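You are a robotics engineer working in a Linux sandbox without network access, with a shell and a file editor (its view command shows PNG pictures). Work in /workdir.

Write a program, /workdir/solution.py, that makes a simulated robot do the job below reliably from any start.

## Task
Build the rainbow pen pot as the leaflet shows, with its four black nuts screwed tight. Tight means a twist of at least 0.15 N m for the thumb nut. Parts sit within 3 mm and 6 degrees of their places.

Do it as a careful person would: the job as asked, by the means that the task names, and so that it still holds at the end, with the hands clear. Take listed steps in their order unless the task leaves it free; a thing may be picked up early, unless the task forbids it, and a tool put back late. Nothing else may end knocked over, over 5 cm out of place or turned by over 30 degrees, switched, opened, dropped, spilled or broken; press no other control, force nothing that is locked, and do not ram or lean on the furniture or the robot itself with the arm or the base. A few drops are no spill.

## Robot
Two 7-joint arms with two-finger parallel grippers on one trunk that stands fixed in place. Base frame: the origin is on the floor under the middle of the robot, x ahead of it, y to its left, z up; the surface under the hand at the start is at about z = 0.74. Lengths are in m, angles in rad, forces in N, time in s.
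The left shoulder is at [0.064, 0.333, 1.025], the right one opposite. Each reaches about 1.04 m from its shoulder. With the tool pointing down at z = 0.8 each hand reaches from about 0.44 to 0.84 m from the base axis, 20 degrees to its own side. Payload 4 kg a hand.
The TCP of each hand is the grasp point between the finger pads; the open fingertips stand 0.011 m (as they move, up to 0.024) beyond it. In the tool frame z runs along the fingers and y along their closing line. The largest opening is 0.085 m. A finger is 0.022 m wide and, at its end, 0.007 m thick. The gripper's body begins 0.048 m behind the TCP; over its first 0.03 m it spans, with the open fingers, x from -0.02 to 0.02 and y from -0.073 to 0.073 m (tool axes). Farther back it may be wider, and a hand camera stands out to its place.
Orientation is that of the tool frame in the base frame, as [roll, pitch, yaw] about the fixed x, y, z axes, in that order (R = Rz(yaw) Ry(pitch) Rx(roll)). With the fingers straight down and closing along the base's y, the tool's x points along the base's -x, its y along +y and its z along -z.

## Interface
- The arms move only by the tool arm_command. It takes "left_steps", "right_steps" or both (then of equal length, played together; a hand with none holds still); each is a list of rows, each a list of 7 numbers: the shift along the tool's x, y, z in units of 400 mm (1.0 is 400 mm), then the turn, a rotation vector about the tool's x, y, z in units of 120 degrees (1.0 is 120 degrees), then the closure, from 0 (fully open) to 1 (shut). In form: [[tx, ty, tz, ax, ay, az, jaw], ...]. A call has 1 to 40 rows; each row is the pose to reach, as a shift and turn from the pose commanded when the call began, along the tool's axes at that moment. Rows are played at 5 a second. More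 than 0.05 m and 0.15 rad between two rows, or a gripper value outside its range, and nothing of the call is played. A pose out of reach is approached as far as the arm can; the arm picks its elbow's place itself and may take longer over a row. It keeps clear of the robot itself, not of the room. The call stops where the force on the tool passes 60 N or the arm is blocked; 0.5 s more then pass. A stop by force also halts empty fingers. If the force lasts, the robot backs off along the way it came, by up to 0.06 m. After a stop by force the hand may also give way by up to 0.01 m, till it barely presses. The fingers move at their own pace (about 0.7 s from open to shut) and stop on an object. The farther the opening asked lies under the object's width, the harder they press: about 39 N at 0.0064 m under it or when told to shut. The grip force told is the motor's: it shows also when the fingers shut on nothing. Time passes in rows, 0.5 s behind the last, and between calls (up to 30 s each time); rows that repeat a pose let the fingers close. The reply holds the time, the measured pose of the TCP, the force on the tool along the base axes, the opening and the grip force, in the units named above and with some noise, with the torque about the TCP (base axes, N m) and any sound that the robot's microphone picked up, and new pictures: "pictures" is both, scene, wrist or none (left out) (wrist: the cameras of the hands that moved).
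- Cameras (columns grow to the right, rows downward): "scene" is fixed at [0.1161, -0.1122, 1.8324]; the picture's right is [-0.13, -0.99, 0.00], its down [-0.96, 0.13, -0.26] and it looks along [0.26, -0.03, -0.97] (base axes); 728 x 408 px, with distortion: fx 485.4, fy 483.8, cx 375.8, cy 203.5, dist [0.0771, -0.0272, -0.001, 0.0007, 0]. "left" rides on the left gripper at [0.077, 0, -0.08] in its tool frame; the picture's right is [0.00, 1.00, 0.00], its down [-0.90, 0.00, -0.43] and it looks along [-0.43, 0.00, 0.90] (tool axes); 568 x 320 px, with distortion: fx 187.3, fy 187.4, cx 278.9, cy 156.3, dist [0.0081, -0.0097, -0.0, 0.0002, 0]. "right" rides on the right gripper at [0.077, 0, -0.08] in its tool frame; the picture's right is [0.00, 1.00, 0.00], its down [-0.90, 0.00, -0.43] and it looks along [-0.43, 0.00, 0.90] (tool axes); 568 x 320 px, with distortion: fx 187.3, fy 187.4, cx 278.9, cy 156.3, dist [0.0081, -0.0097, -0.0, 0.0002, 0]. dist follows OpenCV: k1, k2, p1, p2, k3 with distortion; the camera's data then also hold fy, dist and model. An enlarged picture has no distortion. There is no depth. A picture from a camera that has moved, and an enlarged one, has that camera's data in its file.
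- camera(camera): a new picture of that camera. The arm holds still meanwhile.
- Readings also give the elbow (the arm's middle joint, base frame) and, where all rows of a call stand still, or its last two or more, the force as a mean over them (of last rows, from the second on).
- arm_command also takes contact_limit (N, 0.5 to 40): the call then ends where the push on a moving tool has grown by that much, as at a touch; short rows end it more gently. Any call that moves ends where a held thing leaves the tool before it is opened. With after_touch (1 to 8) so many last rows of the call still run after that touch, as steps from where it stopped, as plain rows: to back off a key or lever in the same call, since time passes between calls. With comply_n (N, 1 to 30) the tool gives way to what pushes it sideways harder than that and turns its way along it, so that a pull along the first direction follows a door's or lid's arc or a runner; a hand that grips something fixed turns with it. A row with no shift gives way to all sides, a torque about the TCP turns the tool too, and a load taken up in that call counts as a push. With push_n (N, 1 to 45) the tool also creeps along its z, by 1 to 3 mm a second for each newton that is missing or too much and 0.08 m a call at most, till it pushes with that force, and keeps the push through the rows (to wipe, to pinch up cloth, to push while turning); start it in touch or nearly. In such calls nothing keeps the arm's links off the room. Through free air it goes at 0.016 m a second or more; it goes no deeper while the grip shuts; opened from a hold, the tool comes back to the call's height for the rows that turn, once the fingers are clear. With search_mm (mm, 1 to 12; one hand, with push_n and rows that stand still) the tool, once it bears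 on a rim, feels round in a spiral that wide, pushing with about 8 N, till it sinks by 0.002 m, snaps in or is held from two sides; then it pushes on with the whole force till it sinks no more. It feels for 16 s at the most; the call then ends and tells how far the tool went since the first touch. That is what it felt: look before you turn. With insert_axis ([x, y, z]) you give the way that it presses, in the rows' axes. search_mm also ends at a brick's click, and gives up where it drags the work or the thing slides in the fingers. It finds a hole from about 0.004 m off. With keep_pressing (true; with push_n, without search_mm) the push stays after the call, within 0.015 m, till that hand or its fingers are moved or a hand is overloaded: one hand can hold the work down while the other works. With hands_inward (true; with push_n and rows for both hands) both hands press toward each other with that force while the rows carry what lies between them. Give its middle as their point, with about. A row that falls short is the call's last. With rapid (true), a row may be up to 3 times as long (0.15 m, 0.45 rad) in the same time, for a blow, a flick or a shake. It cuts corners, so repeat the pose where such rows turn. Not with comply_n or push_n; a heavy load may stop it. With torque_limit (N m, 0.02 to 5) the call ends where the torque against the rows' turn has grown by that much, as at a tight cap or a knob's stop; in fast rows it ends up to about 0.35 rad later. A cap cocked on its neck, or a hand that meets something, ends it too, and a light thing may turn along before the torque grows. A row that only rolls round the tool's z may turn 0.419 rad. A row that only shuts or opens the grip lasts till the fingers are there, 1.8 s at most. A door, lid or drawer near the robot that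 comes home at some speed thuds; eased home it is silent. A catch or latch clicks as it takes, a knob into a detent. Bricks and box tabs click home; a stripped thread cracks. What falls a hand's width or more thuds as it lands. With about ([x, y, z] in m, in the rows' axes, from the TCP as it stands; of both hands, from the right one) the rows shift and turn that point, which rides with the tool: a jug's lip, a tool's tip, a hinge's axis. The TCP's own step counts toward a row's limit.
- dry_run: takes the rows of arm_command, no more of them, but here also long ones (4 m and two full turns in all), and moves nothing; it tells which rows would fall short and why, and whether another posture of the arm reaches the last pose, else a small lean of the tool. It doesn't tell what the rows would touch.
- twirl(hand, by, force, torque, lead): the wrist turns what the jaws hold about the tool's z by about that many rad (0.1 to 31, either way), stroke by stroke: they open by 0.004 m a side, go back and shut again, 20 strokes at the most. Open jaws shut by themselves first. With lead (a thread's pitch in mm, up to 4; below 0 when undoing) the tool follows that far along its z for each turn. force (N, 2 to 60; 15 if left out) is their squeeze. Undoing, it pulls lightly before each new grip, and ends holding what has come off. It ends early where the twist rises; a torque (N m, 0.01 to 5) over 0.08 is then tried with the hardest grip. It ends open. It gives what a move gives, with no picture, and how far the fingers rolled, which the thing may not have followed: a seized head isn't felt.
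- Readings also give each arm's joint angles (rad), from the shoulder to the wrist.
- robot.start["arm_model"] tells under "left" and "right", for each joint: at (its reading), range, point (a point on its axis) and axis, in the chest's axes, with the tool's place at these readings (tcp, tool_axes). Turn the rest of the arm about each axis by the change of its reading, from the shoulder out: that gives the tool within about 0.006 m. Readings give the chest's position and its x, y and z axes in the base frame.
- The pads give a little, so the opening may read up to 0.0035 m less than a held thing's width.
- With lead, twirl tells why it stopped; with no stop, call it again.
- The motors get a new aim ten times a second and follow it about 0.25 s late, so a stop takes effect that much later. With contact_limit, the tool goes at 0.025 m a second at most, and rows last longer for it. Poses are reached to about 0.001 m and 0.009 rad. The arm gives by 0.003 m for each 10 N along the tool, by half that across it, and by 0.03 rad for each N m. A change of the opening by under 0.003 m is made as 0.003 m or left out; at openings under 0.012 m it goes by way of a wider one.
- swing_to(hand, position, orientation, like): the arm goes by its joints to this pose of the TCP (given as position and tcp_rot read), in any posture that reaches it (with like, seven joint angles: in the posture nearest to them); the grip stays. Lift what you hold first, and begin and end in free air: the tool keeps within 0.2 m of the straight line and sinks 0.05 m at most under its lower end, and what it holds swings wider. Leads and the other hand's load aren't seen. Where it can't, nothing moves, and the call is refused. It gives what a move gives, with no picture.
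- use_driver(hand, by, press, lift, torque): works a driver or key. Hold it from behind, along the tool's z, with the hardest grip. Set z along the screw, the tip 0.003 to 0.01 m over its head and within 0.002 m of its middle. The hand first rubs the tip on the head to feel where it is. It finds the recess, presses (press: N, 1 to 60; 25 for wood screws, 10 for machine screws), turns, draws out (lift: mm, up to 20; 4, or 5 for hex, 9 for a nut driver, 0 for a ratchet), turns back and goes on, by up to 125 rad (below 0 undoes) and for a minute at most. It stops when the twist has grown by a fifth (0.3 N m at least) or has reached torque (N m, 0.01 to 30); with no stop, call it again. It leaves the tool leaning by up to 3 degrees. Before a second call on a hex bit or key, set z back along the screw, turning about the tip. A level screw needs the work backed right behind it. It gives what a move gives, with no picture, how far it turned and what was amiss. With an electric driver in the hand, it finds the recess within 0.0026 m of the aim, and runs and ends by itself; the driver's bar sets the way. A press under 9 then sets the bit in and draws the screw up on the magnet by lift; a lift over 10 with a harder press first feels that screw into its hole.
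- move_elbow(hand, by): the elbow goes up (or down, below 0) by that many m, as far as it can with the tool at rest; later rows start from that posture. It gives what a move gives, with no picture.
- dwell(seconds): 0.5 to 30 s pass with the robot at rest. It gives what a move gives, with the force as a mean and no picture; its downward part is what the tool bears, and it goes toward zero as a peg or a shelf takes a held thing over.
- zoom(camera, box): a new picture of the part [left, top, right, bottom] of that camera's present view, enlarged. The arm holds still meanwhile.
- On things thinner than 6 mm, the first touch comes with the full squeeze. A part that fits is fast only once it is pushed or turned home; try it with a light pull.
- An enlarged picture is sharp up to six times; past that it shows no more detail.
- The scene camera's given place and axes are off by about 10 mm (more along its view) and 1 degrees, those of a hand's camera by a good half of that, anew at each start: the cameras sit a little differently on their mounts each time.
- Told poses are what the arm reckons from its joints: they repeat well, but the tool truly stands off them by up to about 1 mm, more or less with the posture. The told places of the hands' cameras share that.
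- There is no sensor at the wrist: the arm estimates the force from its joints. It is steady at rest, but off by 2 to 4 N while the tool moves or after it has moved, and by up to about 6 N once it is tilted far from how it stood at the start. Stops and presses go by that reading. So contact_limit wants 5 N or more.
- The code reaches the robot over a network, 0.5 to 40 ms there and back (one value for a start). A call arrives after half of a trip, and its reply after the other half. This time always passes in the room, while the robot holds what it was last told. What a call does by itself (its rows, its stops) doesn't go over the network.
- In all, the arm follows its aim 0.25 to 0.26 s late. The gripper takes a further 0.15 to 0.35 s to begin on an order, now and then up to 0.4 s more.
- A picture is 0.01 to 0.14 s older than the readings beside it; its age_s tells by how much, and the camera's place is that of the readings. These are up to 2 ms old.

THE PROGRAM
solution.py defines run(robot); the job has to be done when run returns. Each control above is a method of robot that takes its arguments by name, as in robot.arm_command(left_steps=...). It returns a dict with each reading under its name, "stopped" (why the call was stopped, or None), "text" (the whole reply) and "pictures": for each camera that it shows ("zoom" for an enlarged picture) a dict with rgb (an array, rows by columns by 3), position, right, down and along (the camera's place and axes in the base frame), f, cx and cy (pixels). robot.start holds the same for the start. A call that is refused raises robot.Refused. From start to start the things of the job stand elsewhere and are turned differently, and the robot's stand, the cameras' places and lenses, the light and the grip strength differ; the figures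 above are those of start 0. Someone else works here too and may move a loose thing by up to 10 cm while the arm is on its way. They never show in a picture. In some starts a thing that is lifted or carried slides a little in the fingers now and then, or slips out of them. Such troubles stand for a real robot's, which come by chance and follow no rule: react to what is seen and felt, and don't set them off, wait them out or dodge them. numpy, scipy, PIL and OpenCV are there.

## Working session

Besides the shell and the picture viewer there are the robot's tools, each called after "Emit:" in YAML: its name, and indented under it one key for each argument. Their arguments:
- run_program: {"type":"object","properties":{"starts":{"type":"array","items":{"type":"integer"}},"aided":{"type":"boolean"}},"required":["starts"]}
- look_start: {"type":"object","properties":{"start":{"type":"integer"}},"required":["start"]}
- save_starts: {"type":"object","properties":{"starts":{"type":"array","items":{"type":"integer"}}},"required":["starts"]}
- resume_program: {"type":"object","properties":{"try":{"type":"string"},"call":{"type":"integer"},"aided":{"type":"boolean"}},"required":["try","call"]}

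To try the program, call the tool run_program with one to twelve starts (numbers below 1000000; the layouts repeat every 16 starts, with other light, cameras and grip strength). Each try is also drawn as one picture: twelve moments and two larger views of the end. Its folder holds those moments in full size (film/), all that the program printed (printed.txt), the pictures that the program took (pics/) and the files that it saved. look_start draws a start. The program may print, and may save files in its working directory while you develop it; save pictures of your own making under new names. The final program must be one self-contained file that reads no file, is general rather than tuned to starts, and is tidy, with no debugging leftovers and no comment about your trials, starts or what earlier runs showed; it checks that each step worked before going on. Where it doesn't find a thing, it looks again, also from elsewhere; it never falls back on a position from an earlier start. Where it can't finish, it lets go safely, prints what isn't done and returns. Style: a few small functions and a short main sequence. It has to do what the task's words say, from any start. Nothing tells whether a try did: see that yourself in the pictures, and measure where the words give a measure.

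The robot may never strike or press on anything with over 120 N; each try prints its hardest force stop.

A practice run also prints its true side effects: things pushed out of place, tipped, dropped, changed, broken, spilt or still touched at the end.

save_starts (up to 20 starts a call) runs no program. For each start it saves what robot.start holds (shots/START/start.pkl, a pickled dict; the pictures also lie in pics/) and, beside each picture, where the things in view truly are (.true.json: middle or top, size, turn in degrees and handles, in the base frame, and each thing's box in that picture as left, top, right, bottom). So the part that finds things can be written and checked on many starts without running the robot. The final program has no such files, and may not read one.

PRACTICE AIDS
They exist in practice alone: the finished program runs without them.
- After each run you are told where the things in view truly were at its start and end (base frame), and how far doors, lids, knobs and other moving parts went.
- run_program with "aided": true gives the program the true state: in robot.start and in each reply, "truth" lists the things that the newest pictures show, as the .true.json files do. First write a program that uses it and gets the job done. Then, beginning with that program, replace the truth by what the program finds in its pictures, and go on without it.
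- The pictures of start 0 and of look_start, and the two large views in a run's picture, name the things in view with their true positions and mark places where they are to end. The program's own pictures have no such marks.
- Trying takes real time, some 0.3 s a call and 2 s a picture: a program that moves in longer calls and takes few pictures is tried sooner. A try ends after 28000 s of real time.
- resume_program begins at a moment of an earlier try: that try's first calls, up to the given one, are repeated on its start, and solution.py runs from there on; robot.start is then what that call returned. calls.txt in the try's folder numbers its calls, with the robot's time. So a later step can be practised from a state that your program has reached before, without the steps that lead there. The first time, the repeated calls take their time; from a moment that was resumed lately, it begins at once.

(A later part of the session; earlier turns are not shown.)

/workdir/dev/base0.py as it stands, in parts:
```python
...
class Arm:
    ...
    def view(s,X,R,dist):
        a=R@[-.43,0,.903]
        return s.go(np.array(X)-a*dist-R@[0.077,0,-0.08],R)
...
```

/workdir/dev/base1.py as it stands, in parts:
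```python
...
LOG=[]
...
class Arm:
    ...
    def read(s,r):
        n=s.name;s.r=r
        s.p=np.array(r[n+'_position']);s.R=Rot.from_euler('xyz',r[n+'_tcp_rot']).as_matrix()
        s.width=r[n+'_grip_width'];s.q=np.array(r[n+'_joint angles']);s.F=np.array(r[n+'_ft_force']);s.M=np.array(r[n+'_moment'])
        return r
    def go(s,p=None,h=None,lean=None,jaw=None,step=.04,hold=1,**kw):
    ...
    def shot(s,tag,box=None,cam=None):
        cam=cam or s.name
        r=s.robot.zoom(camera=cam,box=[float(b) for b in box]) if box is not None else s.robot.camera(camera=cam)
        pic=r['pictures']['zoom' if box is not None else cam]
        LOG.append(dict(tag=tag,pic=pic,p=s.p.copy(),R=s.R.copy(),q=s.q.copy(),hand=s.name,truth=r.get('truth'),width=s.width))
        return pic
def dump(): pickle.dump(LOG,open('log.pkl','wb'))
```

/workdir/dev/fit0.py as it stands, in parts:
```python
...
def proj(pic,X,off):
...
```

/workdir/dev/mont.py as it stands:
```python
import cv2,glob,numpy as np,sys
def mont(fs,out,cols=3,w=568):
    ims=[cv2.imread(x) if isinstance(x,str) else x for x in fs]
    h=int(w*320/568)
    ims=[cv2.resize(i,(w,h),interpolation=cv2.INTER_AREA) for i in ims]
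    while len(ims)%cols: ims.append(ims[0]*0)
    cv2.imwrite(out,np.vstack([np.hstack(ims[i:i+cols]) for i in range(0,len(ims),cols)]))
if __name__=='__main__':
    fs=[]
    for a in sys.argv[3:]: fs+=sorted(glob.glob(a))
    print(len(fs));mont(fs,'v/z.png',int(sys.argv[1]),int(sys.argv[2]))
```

View /workdir/v/z.png

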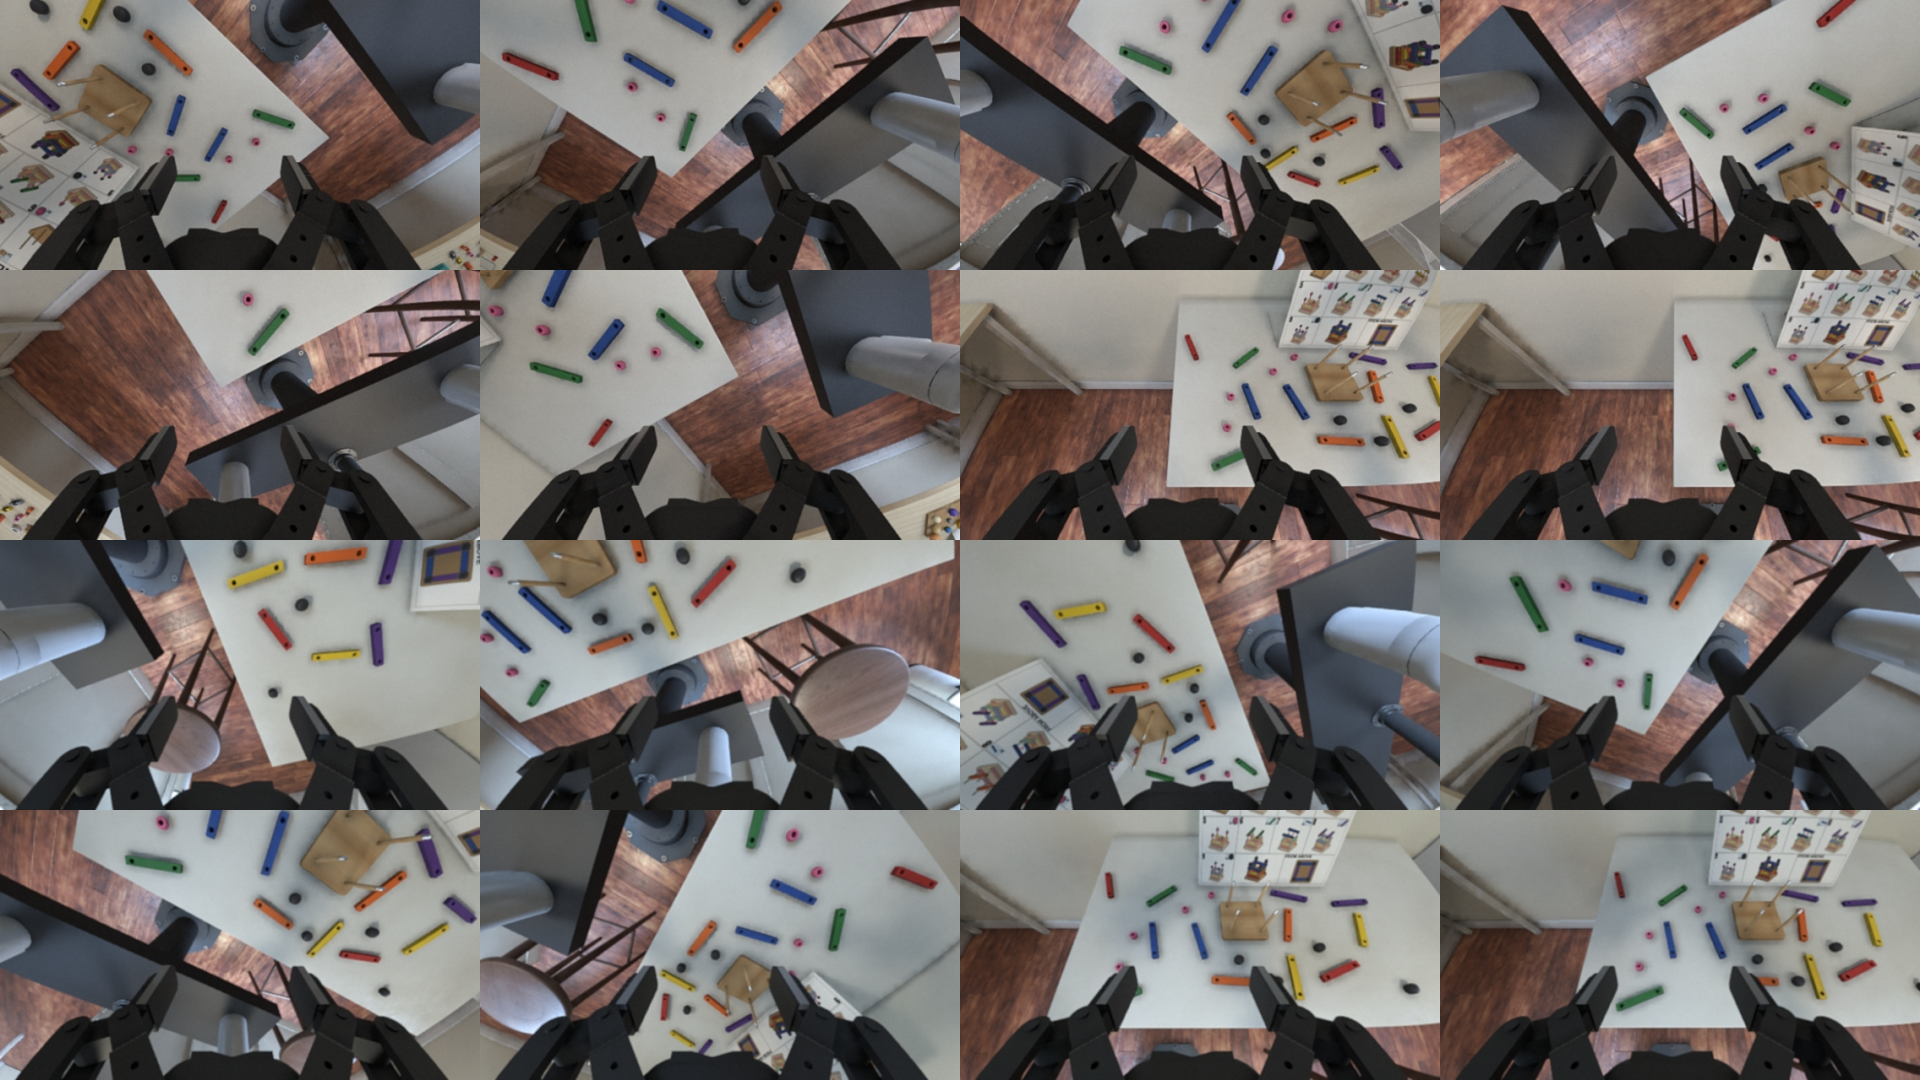

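```bash
cd /workdir; cat > dev/tri.py <<'EOF'
import pickle,numpy as np,cv2,sys
import matplotlib; matplotlib.use('Agg'); import matplotlib.pyplot as plt
def rays(pic,uv):
    K=np.array([[pic['f'],0,pic['cx']],[0,pic.get('fy',pic['f']),pic['cy']],[0,0,1]])
    x=cv2.undistortPoints(np.array(uv,float).reshape(-1,1,2),K,np.array(pic.get('dist',[0]*5),float))[:,0]
    d=np.c_[x,np.ones(len(x))]@np.array([pic['right'],pic['down'],pic['along']]);return d/np.linalg.norm(d,axis=1,keepdims=True)
def tri(a,b):
    s=cv2.SIFT_create(contrastThreshold=.02);(ka,da),(kb,db)=[s.detectAndCompute(cv2.cvtColor(p['rgb'],cv2.COLOR_RGB2GRAY),None) for p in (a,b)]
    m=[x for x,y in cv2.BFMatcher().knnMatch(da,db,2) if x.distance<.7*y.distance]
    u,v=rays(a,[ka[x.queryIdx].pt for x in m]),rays(b,[kb[x.trainIdx].pt for x in m])
    n=np.cross(u,v);w=b['position']-a['position'];t=(np.cross(w,v)*n).sum(1)/(n*n).sum(1);gap=abs(n@w)/np.linalg.norm(n,axis=1)
    return (a['position']+u*t[:,None])[(gap<.004)&(t>.15)&(t<1)]
fig,ax=plt.subplots(2,4,figsize=(18,9))
for i,s in enumerate([1,3,7,12]):
    L=pickle.load(open(f'runs/010_start{s}/log.pkl','rb'))
    P=tri(L[-2]['pic'],L[-1]['pic']);P=P[P[:,2]>.7]
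    ax[0,i].scatter(P[:,0],P[:,1],c=P[:,2],s=8);ax[0,i].axis('equal');ax[1,i].scatter(P[:,0],P[:,2],s=8);ax[1,i].axis('equal');ax[0,i].grid();ax[1,i].grid();print(s,len(P))
plt.tight_layout();plt.savefig('v/z.png',dpi=80)
EOF
python3 dev/tri.py
```

```text
Traceback (most recent call last):
  File "/workdir/dev/tri.py", line 2, in <module>
    import matplotlib; matplotlib.use('Agg'); import matplotlib.pyplot as plt
    ^^^^^^^^^^^^^^^^^
ModuleNotFoundError: No module named 'matplotlib'
```

```bash
cd /workdir; python3 - <<'EOF'
import re
s=open('dev/tri.py').read()
s=s.replace("import matplotlib; matplotlib.use('Agg'); import matplotlib.pyplot as plt\n","")
s=s[:s.index('fig,ax')]+'''
if __name__=='__main__':
  ims=[]
  for i,s in enumerate([1,3,7,12]):
    L=pickle.load(open(f'runs/010_start{s}/log.pkl','rb'))
    P=tri(L[-2]['pic'],L[-1]['pic']);P=P[P[:,2]>.7]
    im=np.full((800,450,3),255,'u1')
    for g in np.arange(.2,1.1,.1): cv2.line(im,(int((g-.2)*500),0),(int((g-.2)*500),800),(220,220,220))
    for p in P:
        cv2.circle(im,(int((p[0]-.2)*500),int((.3-p[1])*500)),2,(0,0,255) if p[2]>.78 else (0,0,0),-1)
        cv2.circle(im,(int((p[0]-.2)*500),int(790-(p[2]-.7)*500)),2,(255,0,0),-1)
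    ims.append(im);Q=P[(P[:,2]>.8)&(P[:,0]>np.median(P[P[:,2]>.8,0])-.04)]
    c=np.linalg.lstsq(np.c_[Q[:,1],Q[:,2]-.74,np.ones(len(Q))],Q[:,0],rcond=None)[0];print(s,len(P),c,Q.min(0),Q.max(0))
  cv2.imwrite('v/z.png',np.hstack(ims))
'''
open('dev/tri.py','w').write(s)
EOF
python3 dev/tri.py
```

```text
1 162 [-0.04674978  0.58386484  0.71777959] [ 0.76393488 -0.49531073  0.80214332] [ 0.85892601 -0.08904788  0.92479842]
3 225 [-0.19271958  0.58081887  0.5955367 ] [ 0.69234146 -0.47444174  0.80625691] [ 0.78918422 -0.04851927  0.9652824 ]
7 203 [0.00647784 0.56986522 0.77067989] [ 0.80086783 -0.56061947  0.80143442] [ 0.87271933 -0.14248574  0.90702018]
12 190 [0.0511996  0.55114153 0.77064496] [ 0.78840267 -0.37348294  0.803752  ] [0.86238179 0.03710342 0.91553192]
```

View /workdir/v/z.png

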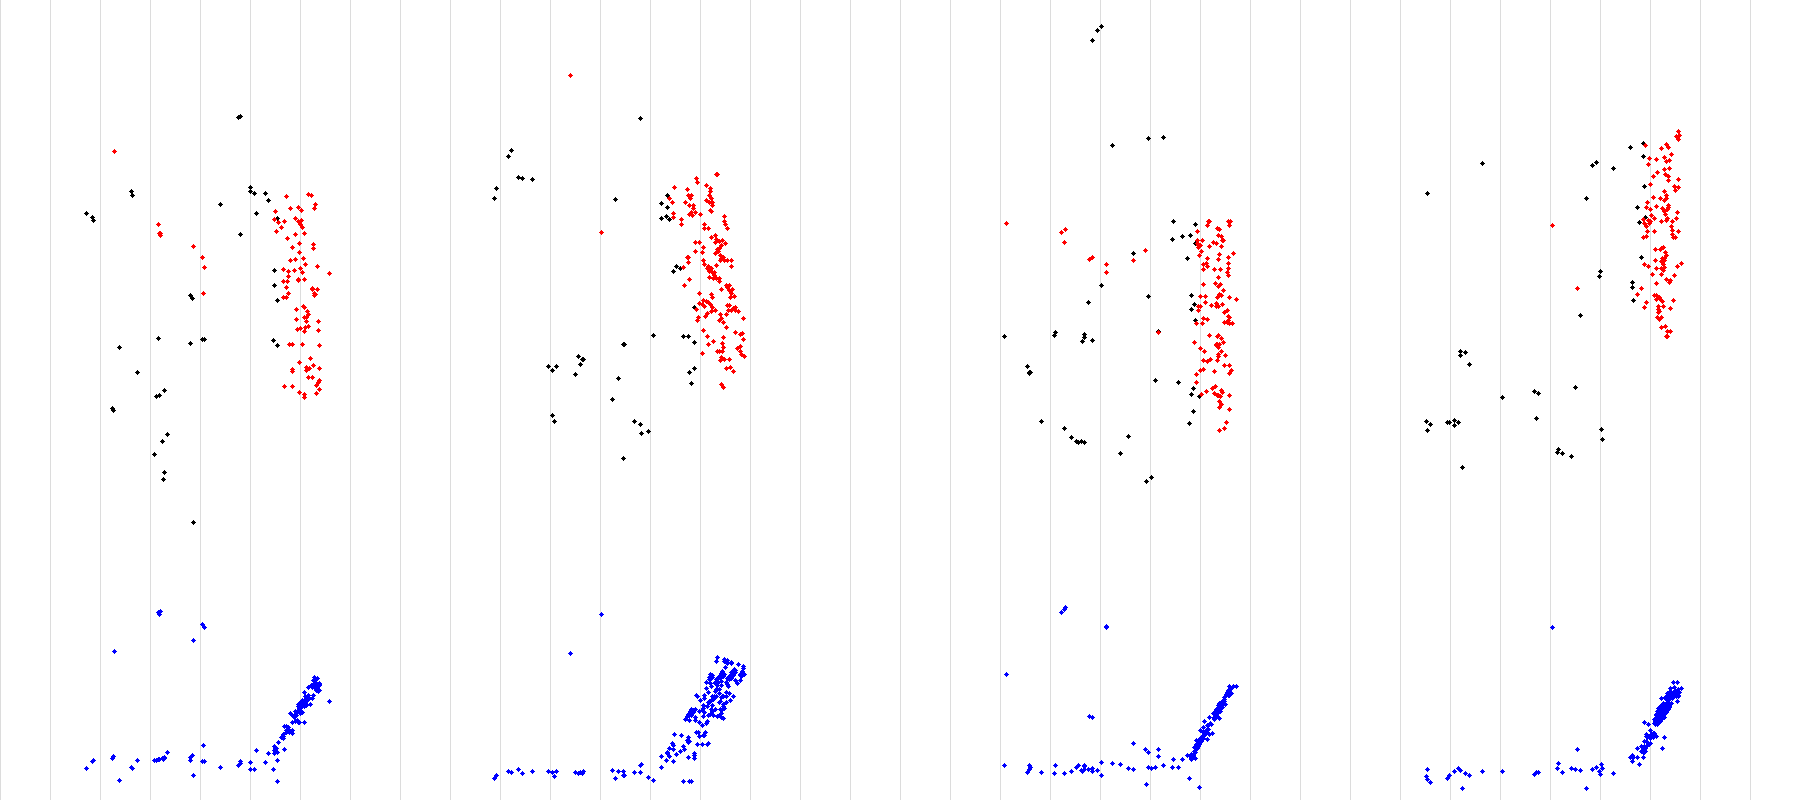

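```bash
cd /workdir; cat > dev/e8.py <<'EOF'
def run(robot):
    L,R=Arm(robot,'left'),Arm(robot,'right')
    P=np.array([.42,.05,.98])
    L.go(P,-np.pi/2 if L.h<0 else np.pi/2,(0,0),jaw=1-.032/.085)
    L.go(P,-np.pi/2)
    R.go([.42,-.30,1.05],np.pi/2,(0,0));R.go([.42,-.20,.97],np.pi/2,(0,1.57+.44))
    for h in (0,-np.pi/2,np.pi/2):
        L.go(P,h);R.shot('side',[142,80,426,240]);LOG[-1].update(lp=L.p.copy(),lR=L.R.copy())
    for j in (0,1): 
        L.go(P,0,jaw=j,hold=5);L.shot('own')
    for w in (.018,.021,.026,.032,.04):
        L.go(jaw=1-w/.085,hold=5);L.shot('own')
    dump()
EOF
cat dev/base1.py dev/e8.py > solution.py
```

```text
(no output)
```

Emit:
run_program:
  starts: [7]

```text
start 7: the program ran to its end; ended at 45 s after 26 calls; force stops 0; side effects: none; picture: runs/011_start7/film.png
truly, at the start (base frame, m): pot base middle [0.619, -0.26, 0.798], turned -90.0 degrees; drilled stick middle [0.468, -0.49, 0.746], turned 111.0 degrees; drilled stick middle [0.761, 0.166, 0.746], turned -162.0 degrees; drilled stick middle [0.607, -0.392, 0.746], turned 166.0 degrees; drilled stick middle [0.442, -0.218, 0.746], turned -93.0 degrees; drilled stick middle [0.592, -0.6, 0.746], turned -15.0 degrees; drilled stick middle [0.454, -0.371, 0.746], turned -3.0 degrees; barrel bead middle [0.477, 0.07, 0.748], turned -23.0 degrees; barrel bead middle [0.716, -0.173, 0.748], turned -35.0 degrees; barrel bead middle [0.658, -0.09, 0.748], turned -75.0 degrees; barrel bead middle [0.568, 0.052, 0.748], turned 138.0 degrees; drilled stick middle [0.715, -0.014, 0.746], turned -49.0 degrees; drilled stick middle [0.401, 0.061, 0.746], turned 112.0 degrees; drilled stick middle [0.555, -0.133, 0.746], turned 16.0 degrees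; drilled stick middle [0.557, -0.006, 0.746], turned 11.0 degrees; drilled stick middle [0.715, -0.421, 0.746], turned 74.0 degrees
truly, at the end (base frame, m): pot base middle [0.619, -0.26, 0.798], turned -90.0 degrees; drilled stick middle [0.468, -0.49, 0.746], turned 111.0 degrees; drilled stick middle [0.761, 0.166, 0.746], turned -162.0 degrees; drilled stick middle [0.607, -0.392, 0.746], turned 166.0 degrees; drilled stick middle [0.442, -0.218, 0.746], turned -93.0 degrees; drilled stick middle [0.592, -0.6, 0.746], turned -15.0 degrees; drilled stick middle [0.454, -0.371, 0.746], turned -3.0 degrees; barrel bead middle [0.477, 0.07, 0.748], turned -23.0 degrees; barrel bead middle [0.716, -0.173, 0.748], turned -35.0 degrees; barrel bead middle [0.658, -0.09, 0.748], turned -75.0 degrees; barrel bead middle [0.568, 0.052, 0.748], turned 138.0 degrees; drilled stick middle [0.715, -0.014, 0.746], turned -49.0 degrees; drilled stick middle [0.401, 0.061, 0.746], turned 112.0 degrees; drilled stick middle [0.555, -0.133, 0.746], turned 16.0 degrees; drilled stick middle [0.557, -0.006, 0.746], turned 11.0 degrees; drilled stick middle [0.715, -0.421, 0.746], turned 74.0 degrees
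l t 3.1 to [0.42 0.05 0.98] h -1.57 e [0.1 0.1 0.1] [0 4 4] w 0.0324 F [ 0.7 -1.2 -1.3] q [ 0.61  0.41 -0.07  1.56  0.03  1.18  0.88] 
l t 4.1 to [0.42 0.05 0.98] h -1.57 e [0.1 0.1 0. ] [0 4 2] w 0.0324 F [ 0.7 -1.2 -1.3] q [ 0.61  0.41 -0.07  1.56  0.03  1.18  0.88] 
r t 12.1 to [ 0.42 -0.3   1.05] h 1.57 e [ 0.   0.2 -0.7] [-2 -1  2] w 0.0852 F [-1.6 -0.8 -3.2] q [-0.23  0.16 -0.37  1.69  0.06  1.31  1.43] 
r t 15.8 to [ 0.42 -0.2   0.97] h 1.57 e [-0.7  0.  -0.9] [5 1 0] w 0.0852 F [-0.9 -3.  -9.1] q [-0.82  1.41 -0.57  1.9  -0.94  1.49  2.9 ] 
l t 18.9 to [0.42 0.05 0.98] h 0.00 e [-0.1 -0.1 -0.3] [-2  0  3] w 0.0324 F [ 1.3 -0.6 -0.7] q [ 0.85  0.41  0.28  1.57 -0.12  1.18 -0.55] 
l t 22.1 to [0.42 0.05 0.98] h -1.57 e [ 0.  -0.1  0.1] [0 2 2] w 0.0324 F [ 1.3 -1.4 -1.4] q [ 0.62  0.41 -0.06  1.56  0.03  1.18  0.89] 
l t 27.9 to [0.42 0.05 0.98] h 1.57 e [-0.3  0.   0. ] [-5 -1  2] w 0.0324 F [ 2.7 -1.5  0. ] q [ 1.1   0.45  0.66  1.58 -0.29  1.21 -1.96] 
l t 31.9 to [0.42 0.05 0.98] h 0.00 e [-0.3  0.2 -0.1] [-2  3  2] w 0.0852 F [ 1.4 -0.3  0.4] q [ 0.84  0.41  0.27  1.57 -0.12  1.18 -0.55] 
l t 34.6 to [0.42 0.05 0.98] h 0.00 e [-0.3  0.2 -0.1] [-2  3  2] w 0.0 F [ 1.3 -0.2  0.3] q [ 0.84  0.41  0.27  1.57 -0.12  1.18 -0.55] 
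l t 36.8 to [0.42 0.05 0.98] h 0.00 e [-0.3  0.2 -0.1] [-2  3  2] w 0.018 F [ 1.3 -0.1  0.3] q [ 0.84  0.41  0.27  1.57 -0.12  1.18 -0.55] 
l t 38.5 to [0.42 0.05 0.98] h 0.00 e [-0.3  0.2 -0.1] [-2  3  2] w 0.0208 F [ 1.3 -0.2  0.4] q [ 0.84  0.41  0.27  1.57 -0.12  1.18 -0.55] 
l t 40.6 to [0.42 0.05 0.98] h 0.00 e [-0.3  0.2 -0.1] [-2  3  2] w 0.026 F [ 1.3 -0.2  0.4] q [ 0.84  0.41  0.27  1.57 -0.12  1.18 -0.55] 
l t 42.8 to [0.42 0.05 0.98] h 0.00 e [-0.3  0.2 -0.1] [-2  3  2] w 0.032 F [ 1.3 -0.1  0.3] q [ 0.84  0.41  0.27  1.57 -0.12  1.18 -0.55] 
l t 44.9 to [0.42 0.05 0.98] h 0.00 e [-0.3  0.2 -0.1] [-2  3  2] w 0.04 F [1.3 0.  0.3] q [ 0.84  0.41  0.27  1.57 -0.12  1.18 -0.55]
```

```bash
cd /workdir; cat > dev/side.py <<'EOF'
import pickle,numpy as np,cv2,sys
sys.path.insert(0,'dev')
from fit0 import proj
from mont import mont
L=pickle.load(open('runs/011_start7/log.pkl','rb'))
ims=[]
for l in L[:3]:
    # orthographic resample on the vertical plane through the left TCP
    a,b=np.meshgrid(np.arange(-130,130,.4),np.arange(190,-50,-.4))
    X=l['lp']+np.c_[a.ravel(),0*a.ravel(),b.ravel()]*1e-3
    u=proj(l['pic'],X,np.zeros(6)).astype('f4').reshape(*a.shape,2)
    im=cv2.remap(l['pic']['rgb'][:,:,::-1].copy(),u[...,0],u[...,1],cv2.INTER_CUBIC)
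    im=((im/255.)**.6*255).astype('u1')
    for g in range(-120,130,20): cv2.line(im,(int((g+130)/.4),0),(int((g+130)/.4),600),(0,255,0) if g else (0,0,255),1)
    for g in range(-40,190,20): cv2.line(im,(0,int((190-g)/.4)),(650,int((190-g)/.4)),(0,255,0) if g else (0,0,255),1)
    ims.append(im)
cv2.imwrite('v/z.png',np.hstack(ims))
mont([l['pic']['rgb'][:,:,::-1] for l in L[3:]],'v/s0.png',4,480)
EOF
python3 dev/side.py
```

```text
(no output)
```

View /workdir/v/z.png

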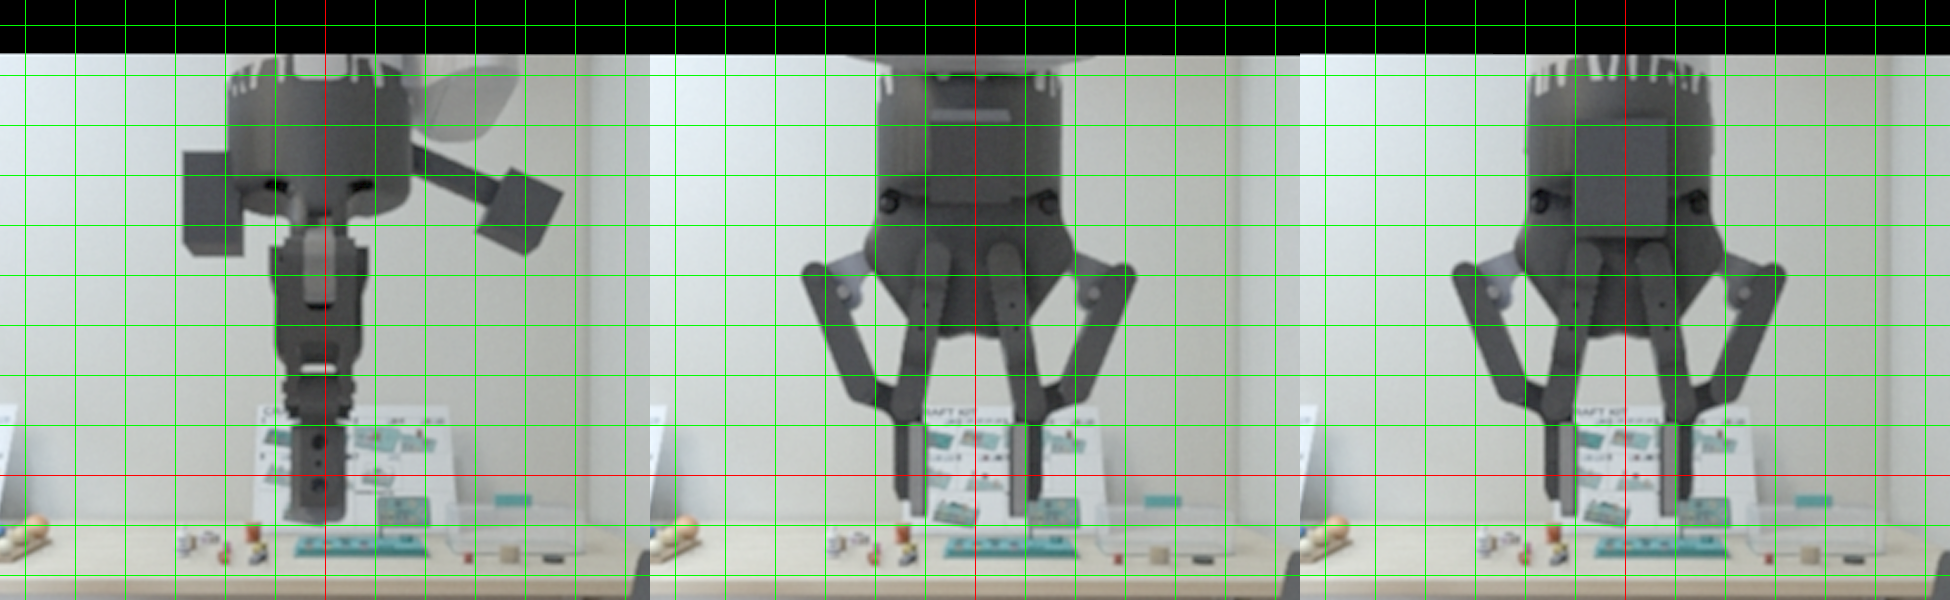

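View /workdir/v/s0.png

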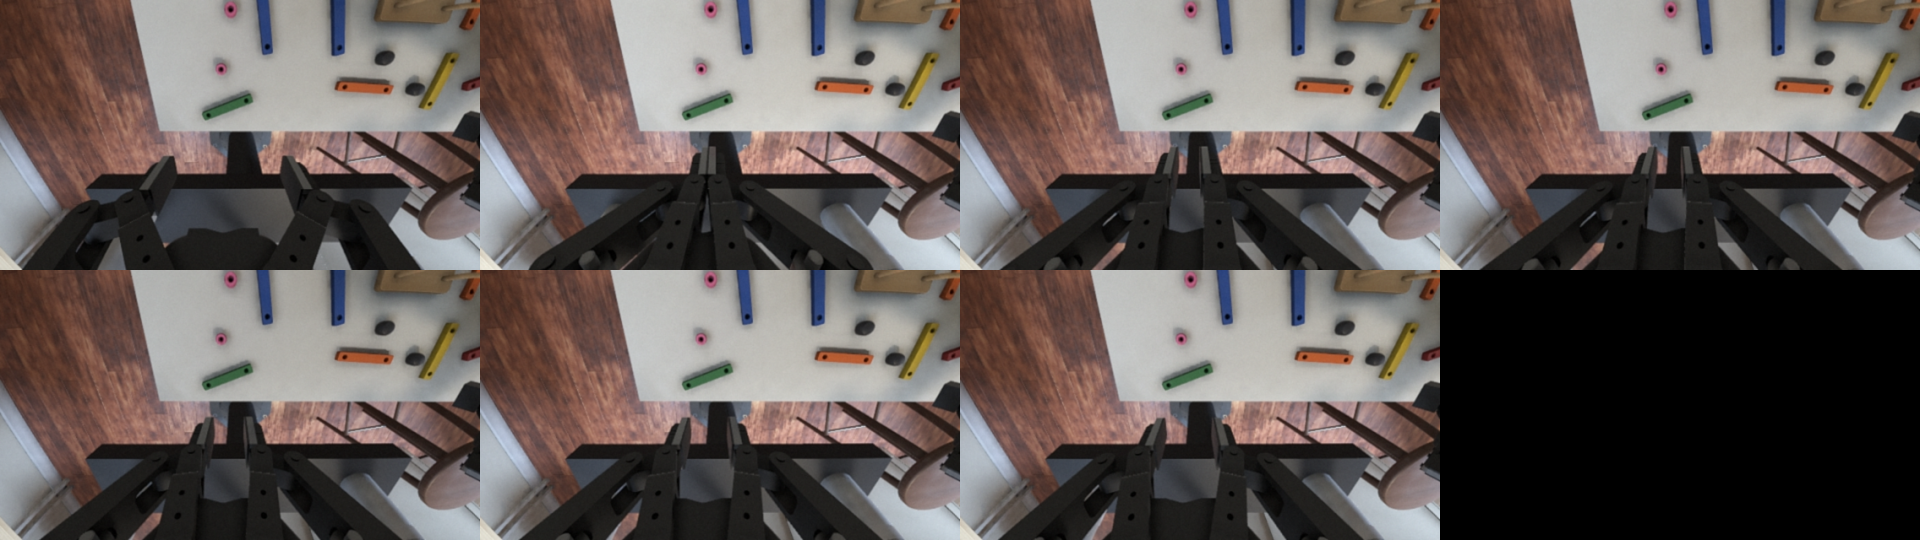

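```bash
mkdir -p /workdir/src; cd /workdir
cat > src/1_kit.py <<'EOF'
"""Builds the rainbow pen pot.

The right hand threads every part onto the posts. The left hand fetches what lies out of the
right one's reach and holds the pot while the nuts are tightened.
"""
import itertools

import cv2
import numpy as np
from scipy.ndimage import gaussian_filter1d, map_coordinates
from scipy.optimize import least_squares
from scipy.spatial import Delaunay, cKDTree
from scipy.spatial.transform import Rotation

MM = 0.001
TABLE = 0.74
TRAVEL = 0.915          # TCP height at which a held part clears the pot
FINGERTIP = 23.5 * MM   # how far the nearly shut fingers reach past the TCP
POST = 43 * MM          # the posts stand at (+-POST, +-POST) on the base

# The leaflet's layers from the bottom up: the kind of part and its places (x, y, yaw) on the base.
ALONG = [(0, POST, 0), (0, -POST, 0)]
ACROSS = [(POST, 0, np.pi / 2), (-POST, 0, np.pi / 2)]
CORNERS = [(POST, POST, 0), (POST, -POST, 0), (-POST, -POST, 0), (-POST, POST, 0)]
LAYERS = [("red", ALONG), ("orange", ACROSS), ("yellow", ALONG), ("bead", CORNERS),
          ("green", ACROSS), ("blue", ALONG), ("purple", ACROSS), ("nut", CORNERS)]
HUES = {"bead": (-50, -9), "red": (-9, 10), "orange": (10, 26), "wood": (26, 40), "yellow": (40, 75),
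        "green": (90, 170), "blue": (195, 243), "purple": (243, 295)}


class Unfinished(Exception):
    """The job cannot be carried further."""


def wrap(angle, period=2 * np.pi):
    return (angle + period / 2) % period - period / 2


def unit(angle):
    return np.array([np.cos(angle), np.sin(angle)])


def place(points, pose):
    """Points of a thing's own frame at its pose (x, y, z, roll, pitch, yaw)."""
    return Rotation.from_euler("xyz", pose[3:]).apply(points) + pose[:3]


def solid(length, width, height, corner, inset, taper):
    """Points round a centred, rounded block whose top and bottom are drawn in (sizes in mm)."""
    ways = unit((np.arange(24) + 0.5) * np.pi / 12).T
    centres = np.sign(ways) * [length / 2 - corner, width / 2 - corner]
    rings = [(inset, -height / 2), (0, taper - height / 2), (0, height / 2 - taper), (inset, height / 2)]
    return MM * np.vstack([np.c_[centres + ways * (corner - i), np.full(24, z)] for i, z in rings])


SHAPES = {kind: solid(112, 18, 12, 3, 0.5, 0.5) for kind, _ in LAYERS}
SHAPES.update(bead=solid(21, 21, 16, 10.5, 1.2, 3), nut=solid(26, 26, 19.5, 13, 2.2, 4.7),
              wood=solid(128, 128, 18, 8, 0.5, 0.5))


class Thing:
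    """A rigid thing: convex solids, each of one colour, and the pose of their frame."""

    def __init__(self, kind, x, y, yaw):
        self.kind = kind
        self.size = np.ptp(SHAPES[kind], axis=0)
        self.round = kind in ("bead", "nut")
        self.pose = np.array([x, y, TABLE + self.size[2] / 2, 0, 0, yaw])
        self.solids = [(kind, SHAPES[kind])]
        if kind == "wood":
            for x, y, _ in CORNERS:
                self.solids += [("wood", solid(8, 8, 86, 4, 0.7, 0.7) + [x, y, 52 * MM]),
                                ("steel", solid(6, 6, 13, 3, 0.7, 0.7) + [x, y, 101.5 * MM])]

    def bodies(self):
        return [place(points, self.pose) for _, points in self.solids]

    def rims(self):
        """Close-set points along the top edge of each solid."""
        tops = np.array([points[-24:] for points in self.bodies()])
        return np.linspace(tops, np.roll(tops, 1, 1), 2 if self.round else 16, endpoint=False).reshape(-1, 3)

    def apart(self, other):
        return np.linalg.norm(self.pose[:2] - other.pose[:2])
EOF
cat > src/2_vision.py <<'EOF'


# ---------------------------------------------------------------- seeing

class View:
    """A white-balanced, undistorted picture with its camera and a colour name for each pixel."""

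    def __init__(self, picture, mount, hand):
        self.picture, self.mount, self.hand = picture, mount, hand
        self.lens = np.array([[picture["f"], 0, picture["cx"]],
                              [0, picture.get("fy", picture["f"]), picture["cy"]], [0, 0, 1]])
        rgb = cv2.undistort(picture["rgb"], self.lens, np.array(picture.get("dist", np.zeros(5)), float))
        _, saturation, value = cv2.split(cv2.cvtColor(rgb, cv2.COLOR_RGB2HSV))
        pale = (saturation < 55) & (value >= np.percentile(value[saturation < 55], 55))
        self.rgb = (rgb / np.median(rgb[pale], axis=0)).astype(np.float32)
        hue, saturation, value = cv2.split(cv2.cvtColor(cv2.GaussianBlur(self.rgb, (0, 0), 0.6), cv2.COLOR_RGB2HSV))
        self.names = np.where(value < 0.33, "nut", "table").astype("U6")
        for kind, (low, high) in HUES.items():
            self.names[((hue - low) % 360 < high - low) & (saturation > 0.27) & (saturation * value > 0.09)] = kind

    def camera(self):
        """The camera's place and axes, corrected for how it sits on its mount."""
        told = Rotation.from_matrix(np.array([self.picture[k] for k in ("right", "down", "along")]).T)
        return self.picture["position"] + told.apply(self.mount[:3]), told * Rotation.from_rotvec(self.mount[3:])

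    def project(self, points):
        origin, axes = self.camera()
        pixels = (points - origin) @ axes.as_matrix() @ self.lens.T
        return pixels[..., :2] / np.maximum(pixels[..., 2:], MM)

    def rays(self, pixels):
        origin, axes = self.camera()
        return origin, axes.apply(np.c_[pixels, np.ones(len(pixels))] @ np.linalg.inv(self.lens).T)

    def cast(self, pixels, z):
        origin, rays = self.rays(pixels)
        return origin + rays * np.reshape((z - origin[2]) / np.minimum(rays[:, 2], -MM), (-1, 1))

    def name(self, pixels):
        limit = np.array(self.names.shape[::-1]) - 1
        column, row = np.clip(np.round(pixels), 0, limit).astype(int).T
        return self.names[row, column].T

    def scale(self, point):
        """Pixels per metre at a point."""
        origin, axes = self.camera()
        return self.lens[0, 0] / ((point - origin) @ axes.as_matrix()[:, 2])


def hull(view, points):
    """Indices of the points that make up a solid's silhouette, and all the points' pixels."""
    pixels = view.project(points)
    return cv2.convexHull(pixels.astype(np.float32), returnPoints=False)[:, 0], pixels


def hidden(view, points, bodies, margin=2.0):
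    """Which points lie outside the picture, or behind the fingers or one of the bodies."""
    pixels = view.project(points)
    found = ((pixels < margin) | (pixels > np.array(view.names.shape[::-1]) - 1 - margin)).any(1)
    for body in bodies + view.hand:
        corners, seen = hull(view, body)
        sides = np.roll(seen[corners], -1, 0) - seen[corners]
        outward = sides[:, ::-1] * [1, -1] / np.hypot(*sides.T)[:, None]
        outside = (pixels @ outward.T - (seen[corners] * outward).sum(1)).max(1)
        found |= (outside < margin) & (points[:, 2] < body[:, 2].max() - 0.2 * MM)
    return found


def outline(view, thing, others=()):
    """The visible silhouettes of a thing's solids: points in its frame, outward normals, solid numbers."""
    bodies, samples = thing.bodies(), []
    for number, (_, points) in enumerate(thing.solids):
        corners, pixels = hull(view, bodies[number])
        corners = np.r_[corners, corners[0]]
        sides = np.diff(pixels[corners], axis=0)
        way = np.r_[0, np.cumsum(np.hypot(*sides.T))]
        stops = (np.arange(count := int(np.clip(way[-1] / 4, 20, 150))) + 0.5) * way[-1] / count
        spots = np.array([np.interp(stops, way, axis) for axis in points[corners].T]).T
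        sides = sides[np.searchsorted(way, stops) - 1]
        rest = bodies[:number] + bodies[number + 1:] + [body for other in others for body in other.bodies()]
        shown = ~hidden(view, place(spots, thing.pose), rest)
        normals = sides[:, ::-1] * [1, -1] / np.hypot(*sides.T)[:, None]
        samples.append((spots[shown], normals[shown], np.full(shown.sum(), number)))
    return [np.concatenate(column) for column in zip(*samples)]


def edges(view, pixels, normals, reach):
    """The strongest change of colour within reach pixels along each normal, and how clear it is."""
    steps = np.arange(-reach - 3, reach + 3.1, 0.25)
    columns, rows = (pixels[:, None] + steps[:, None] * normals[:, None]).transpose(2, 0, 1)
    colours = np.stack([map_coordinates(plane, [rows, columns], order=1, mode="nearest")
                        for plane in cv2.split(view.rgb)], -1)
    tints = colours / (colours.sum(2, keepdims=True) + 0.1)
    change = (np.linalg.norm(gaussian_filter1d(colours, 3, axis=1, order=1), axis=2)
              * (np.linalg.norm(gaussian_filter1d(tints, 5, axis=1, order=1), axis=2) + 0.001))[:, 12:-12]
    weights = (change / (change.max(1, keepdims=True) + 1e-12)) ** 8
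    weights *= abs(np.arange(change.shape[1]) - change.argmax(1)[:, None]) <= 4
    shift = weights @ steps[12:-12] / (weights.sum(1) + 1e-12)
    return pixels + shift[:, None] * normals, np.minimum(1, np.sqrt(change.max(1) / 1e-4))


def fit(view, thing, free, reaches, others=()):
    """Moves the free entries of a thing's pose till its silhouettes lie on the picture's edges."""
    for reach in reaches:
        points, normals, _ = outline(view, thing, others)
        if len(points) < 10:
            return
        reach = max(1.5, reach * view.scale(thing.pose[:3]))
        found, weights = edges(view, view.project(place(points, thing.pose)), normals, reach)
        moves = np.diag([MM, MM, MM, 0.02, 0.02, 0.02])[free]

        def misfit(step):
            pixels = view.project(place(points, thing.pose + step @ moves))
            return np.r_[((pixels - found) * normals).sum(1) * weights, 0.05 * step]

        thing.pose += least_squares(misfit, np.zeros(len(free)), loss="cauchy", f_scale=max(0.6, reach / 6)).x @ moves


def agreement(view, thing, others=(), background=None):
    """For each solid, the share of its visible silhouette with its colour inside and another outside."""
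    points, normals, numbers = outline(view, thing, others)
    pixels = view.project(place(points, thing.pose))
    step = normals * max(1.2, 1.7 * MM * view.scale(thing.pose[:3]))
    kinds = np.array([kind for kind, _ in thing.solids])[numbers]
    outside = view.name(pixels + 1.5 * step)
    good = (view.name(pixels - step) == kinds) & (outside == background if background else outside != kinds)
    return [good[numbers == n].mean() if (numbers == n).sum() >= 10 else np.nan for n in range(len(thing.solids))]


def find(view, kind):
    """The things of one kind that a picture shows lying free on the table."""
    mask = (view.names == kind).astype(np.uint8)
    if kind == "wood":
        mask = cv2.morphologyEx(mask, cv2.MORPH_OPEN, np.ones((9, 9)))
    found = []
    for contour in cv2.findContours(mask, cv2.RETR_EXTERNAL, cv2.CHAIN_APPROX_NONE)[0]:
        thing = Thing(kind, 0, 0, 0)
        spots = view.cast(contour[:, 0], thing.pose[2])[:, :2]
        centre, sides, degrees = cv2.minAreaRect(spots.astype(np.float32))
        excess = np.sort(sides)[::-1] - thing.size[:2]
        if len(contour) < 10 or not (-14 * MM < excess).all() or (excess > 45 * MM).any() or np.hypot(*centre) > 1.1:
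            continue
        thing.pose[[0, 1, 5]] = *centre, np.radians(degrees + 90 * (sides[1] > sides[0]))
        if hidden(view, thing.bodies()[0], []).mean() > 0.2:
            continue
        fit(view, thing, [0, 1] if thing.round else [0, 1, 5], [5 * MM, 2 * MM])
        thing.score = agreement(view, thing, background="table")[0]
        if thing.score > 0.3:
            found.append(thing)
    return found
EOF
cat > dev/t1.py <<'EOF'
import pickle,sys,glob,time
exec(open('src/1_kit.py').read()+open('src/2_vision.py').read())
def hand_boxes(g): return np.array([[-11,11,g,g+13,-22,23.5],[-16,16,g,g+34,-48,-16],[-20,20,0,67,-62,-48]])*MM
def hand(l):
    out=[]
    for b in hand_boxes(l['width']*500):
        for s in (1,-1):
            c=np.array(list(itertools.product(b[:2],b[2:4]*s,b[4:])));out.append(c@l['R'].T+l['p'])
    return out
def draw(view,things,k=2):
    im=cv2.resize(np.clip(view.rgb[:,:,::-1]*200,0,255).astype('u1'),None,fx=k,fy=k,interpolation=cv2.INTER_CUBIC)
    for b in view.hand:
        c,p=hull(view,b);cv2.polylines(im,[((p[c]+.5)*k).astype(int)],True,(255,255,0),1)
    for t in things:
        for b in t.bodies():
            c,p=hull(view,b);cv2.polylines(im,[(((p[c]+.5)*k-.5)*16).astype(int)],True,(0,255,0),1,cv2.LINE_AA,4)
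        u=view.project(t.pose[:3])*k
        cv2.putText(im,'%s %.2f'%(t.kind[:2],getattr(t,'score',0)),(int(u[0])+8,int(u[1])-8),0,.45,(0,0,255),1,cv2.LINE_AA)
    return im
if __name__=='__main__':
    from mont import mont
    L=pickle.load(open(f'runs/010_start{sys.argv[1]}/log.pkl','rb'));ims=[]
    for l in L:
        t=time.time();v=View(l['pic'],np.zeros(6),hand(l));T=[x for k in SHAPES for x in find(v,k)];print(len(T),round(time.time()-t,2),end='; ')
        ims.append(draw(v,T))
    mont([ims[i] for i in (0,1,6,10,13,14)],'v/z.png',2,960)
EOF
python3 dev/t1.py 7
```

```text
12 0.43; 6 0.19; 10 0.38; 7 0.23; 2 0.12; 7 0.23; 12 0.38; 10 0.34; 6 0.27; 8 0.34; 13 0.47; 9 0.22; 8 0.27; 13 0.4; 13 0.38; 15 0.43; 
```

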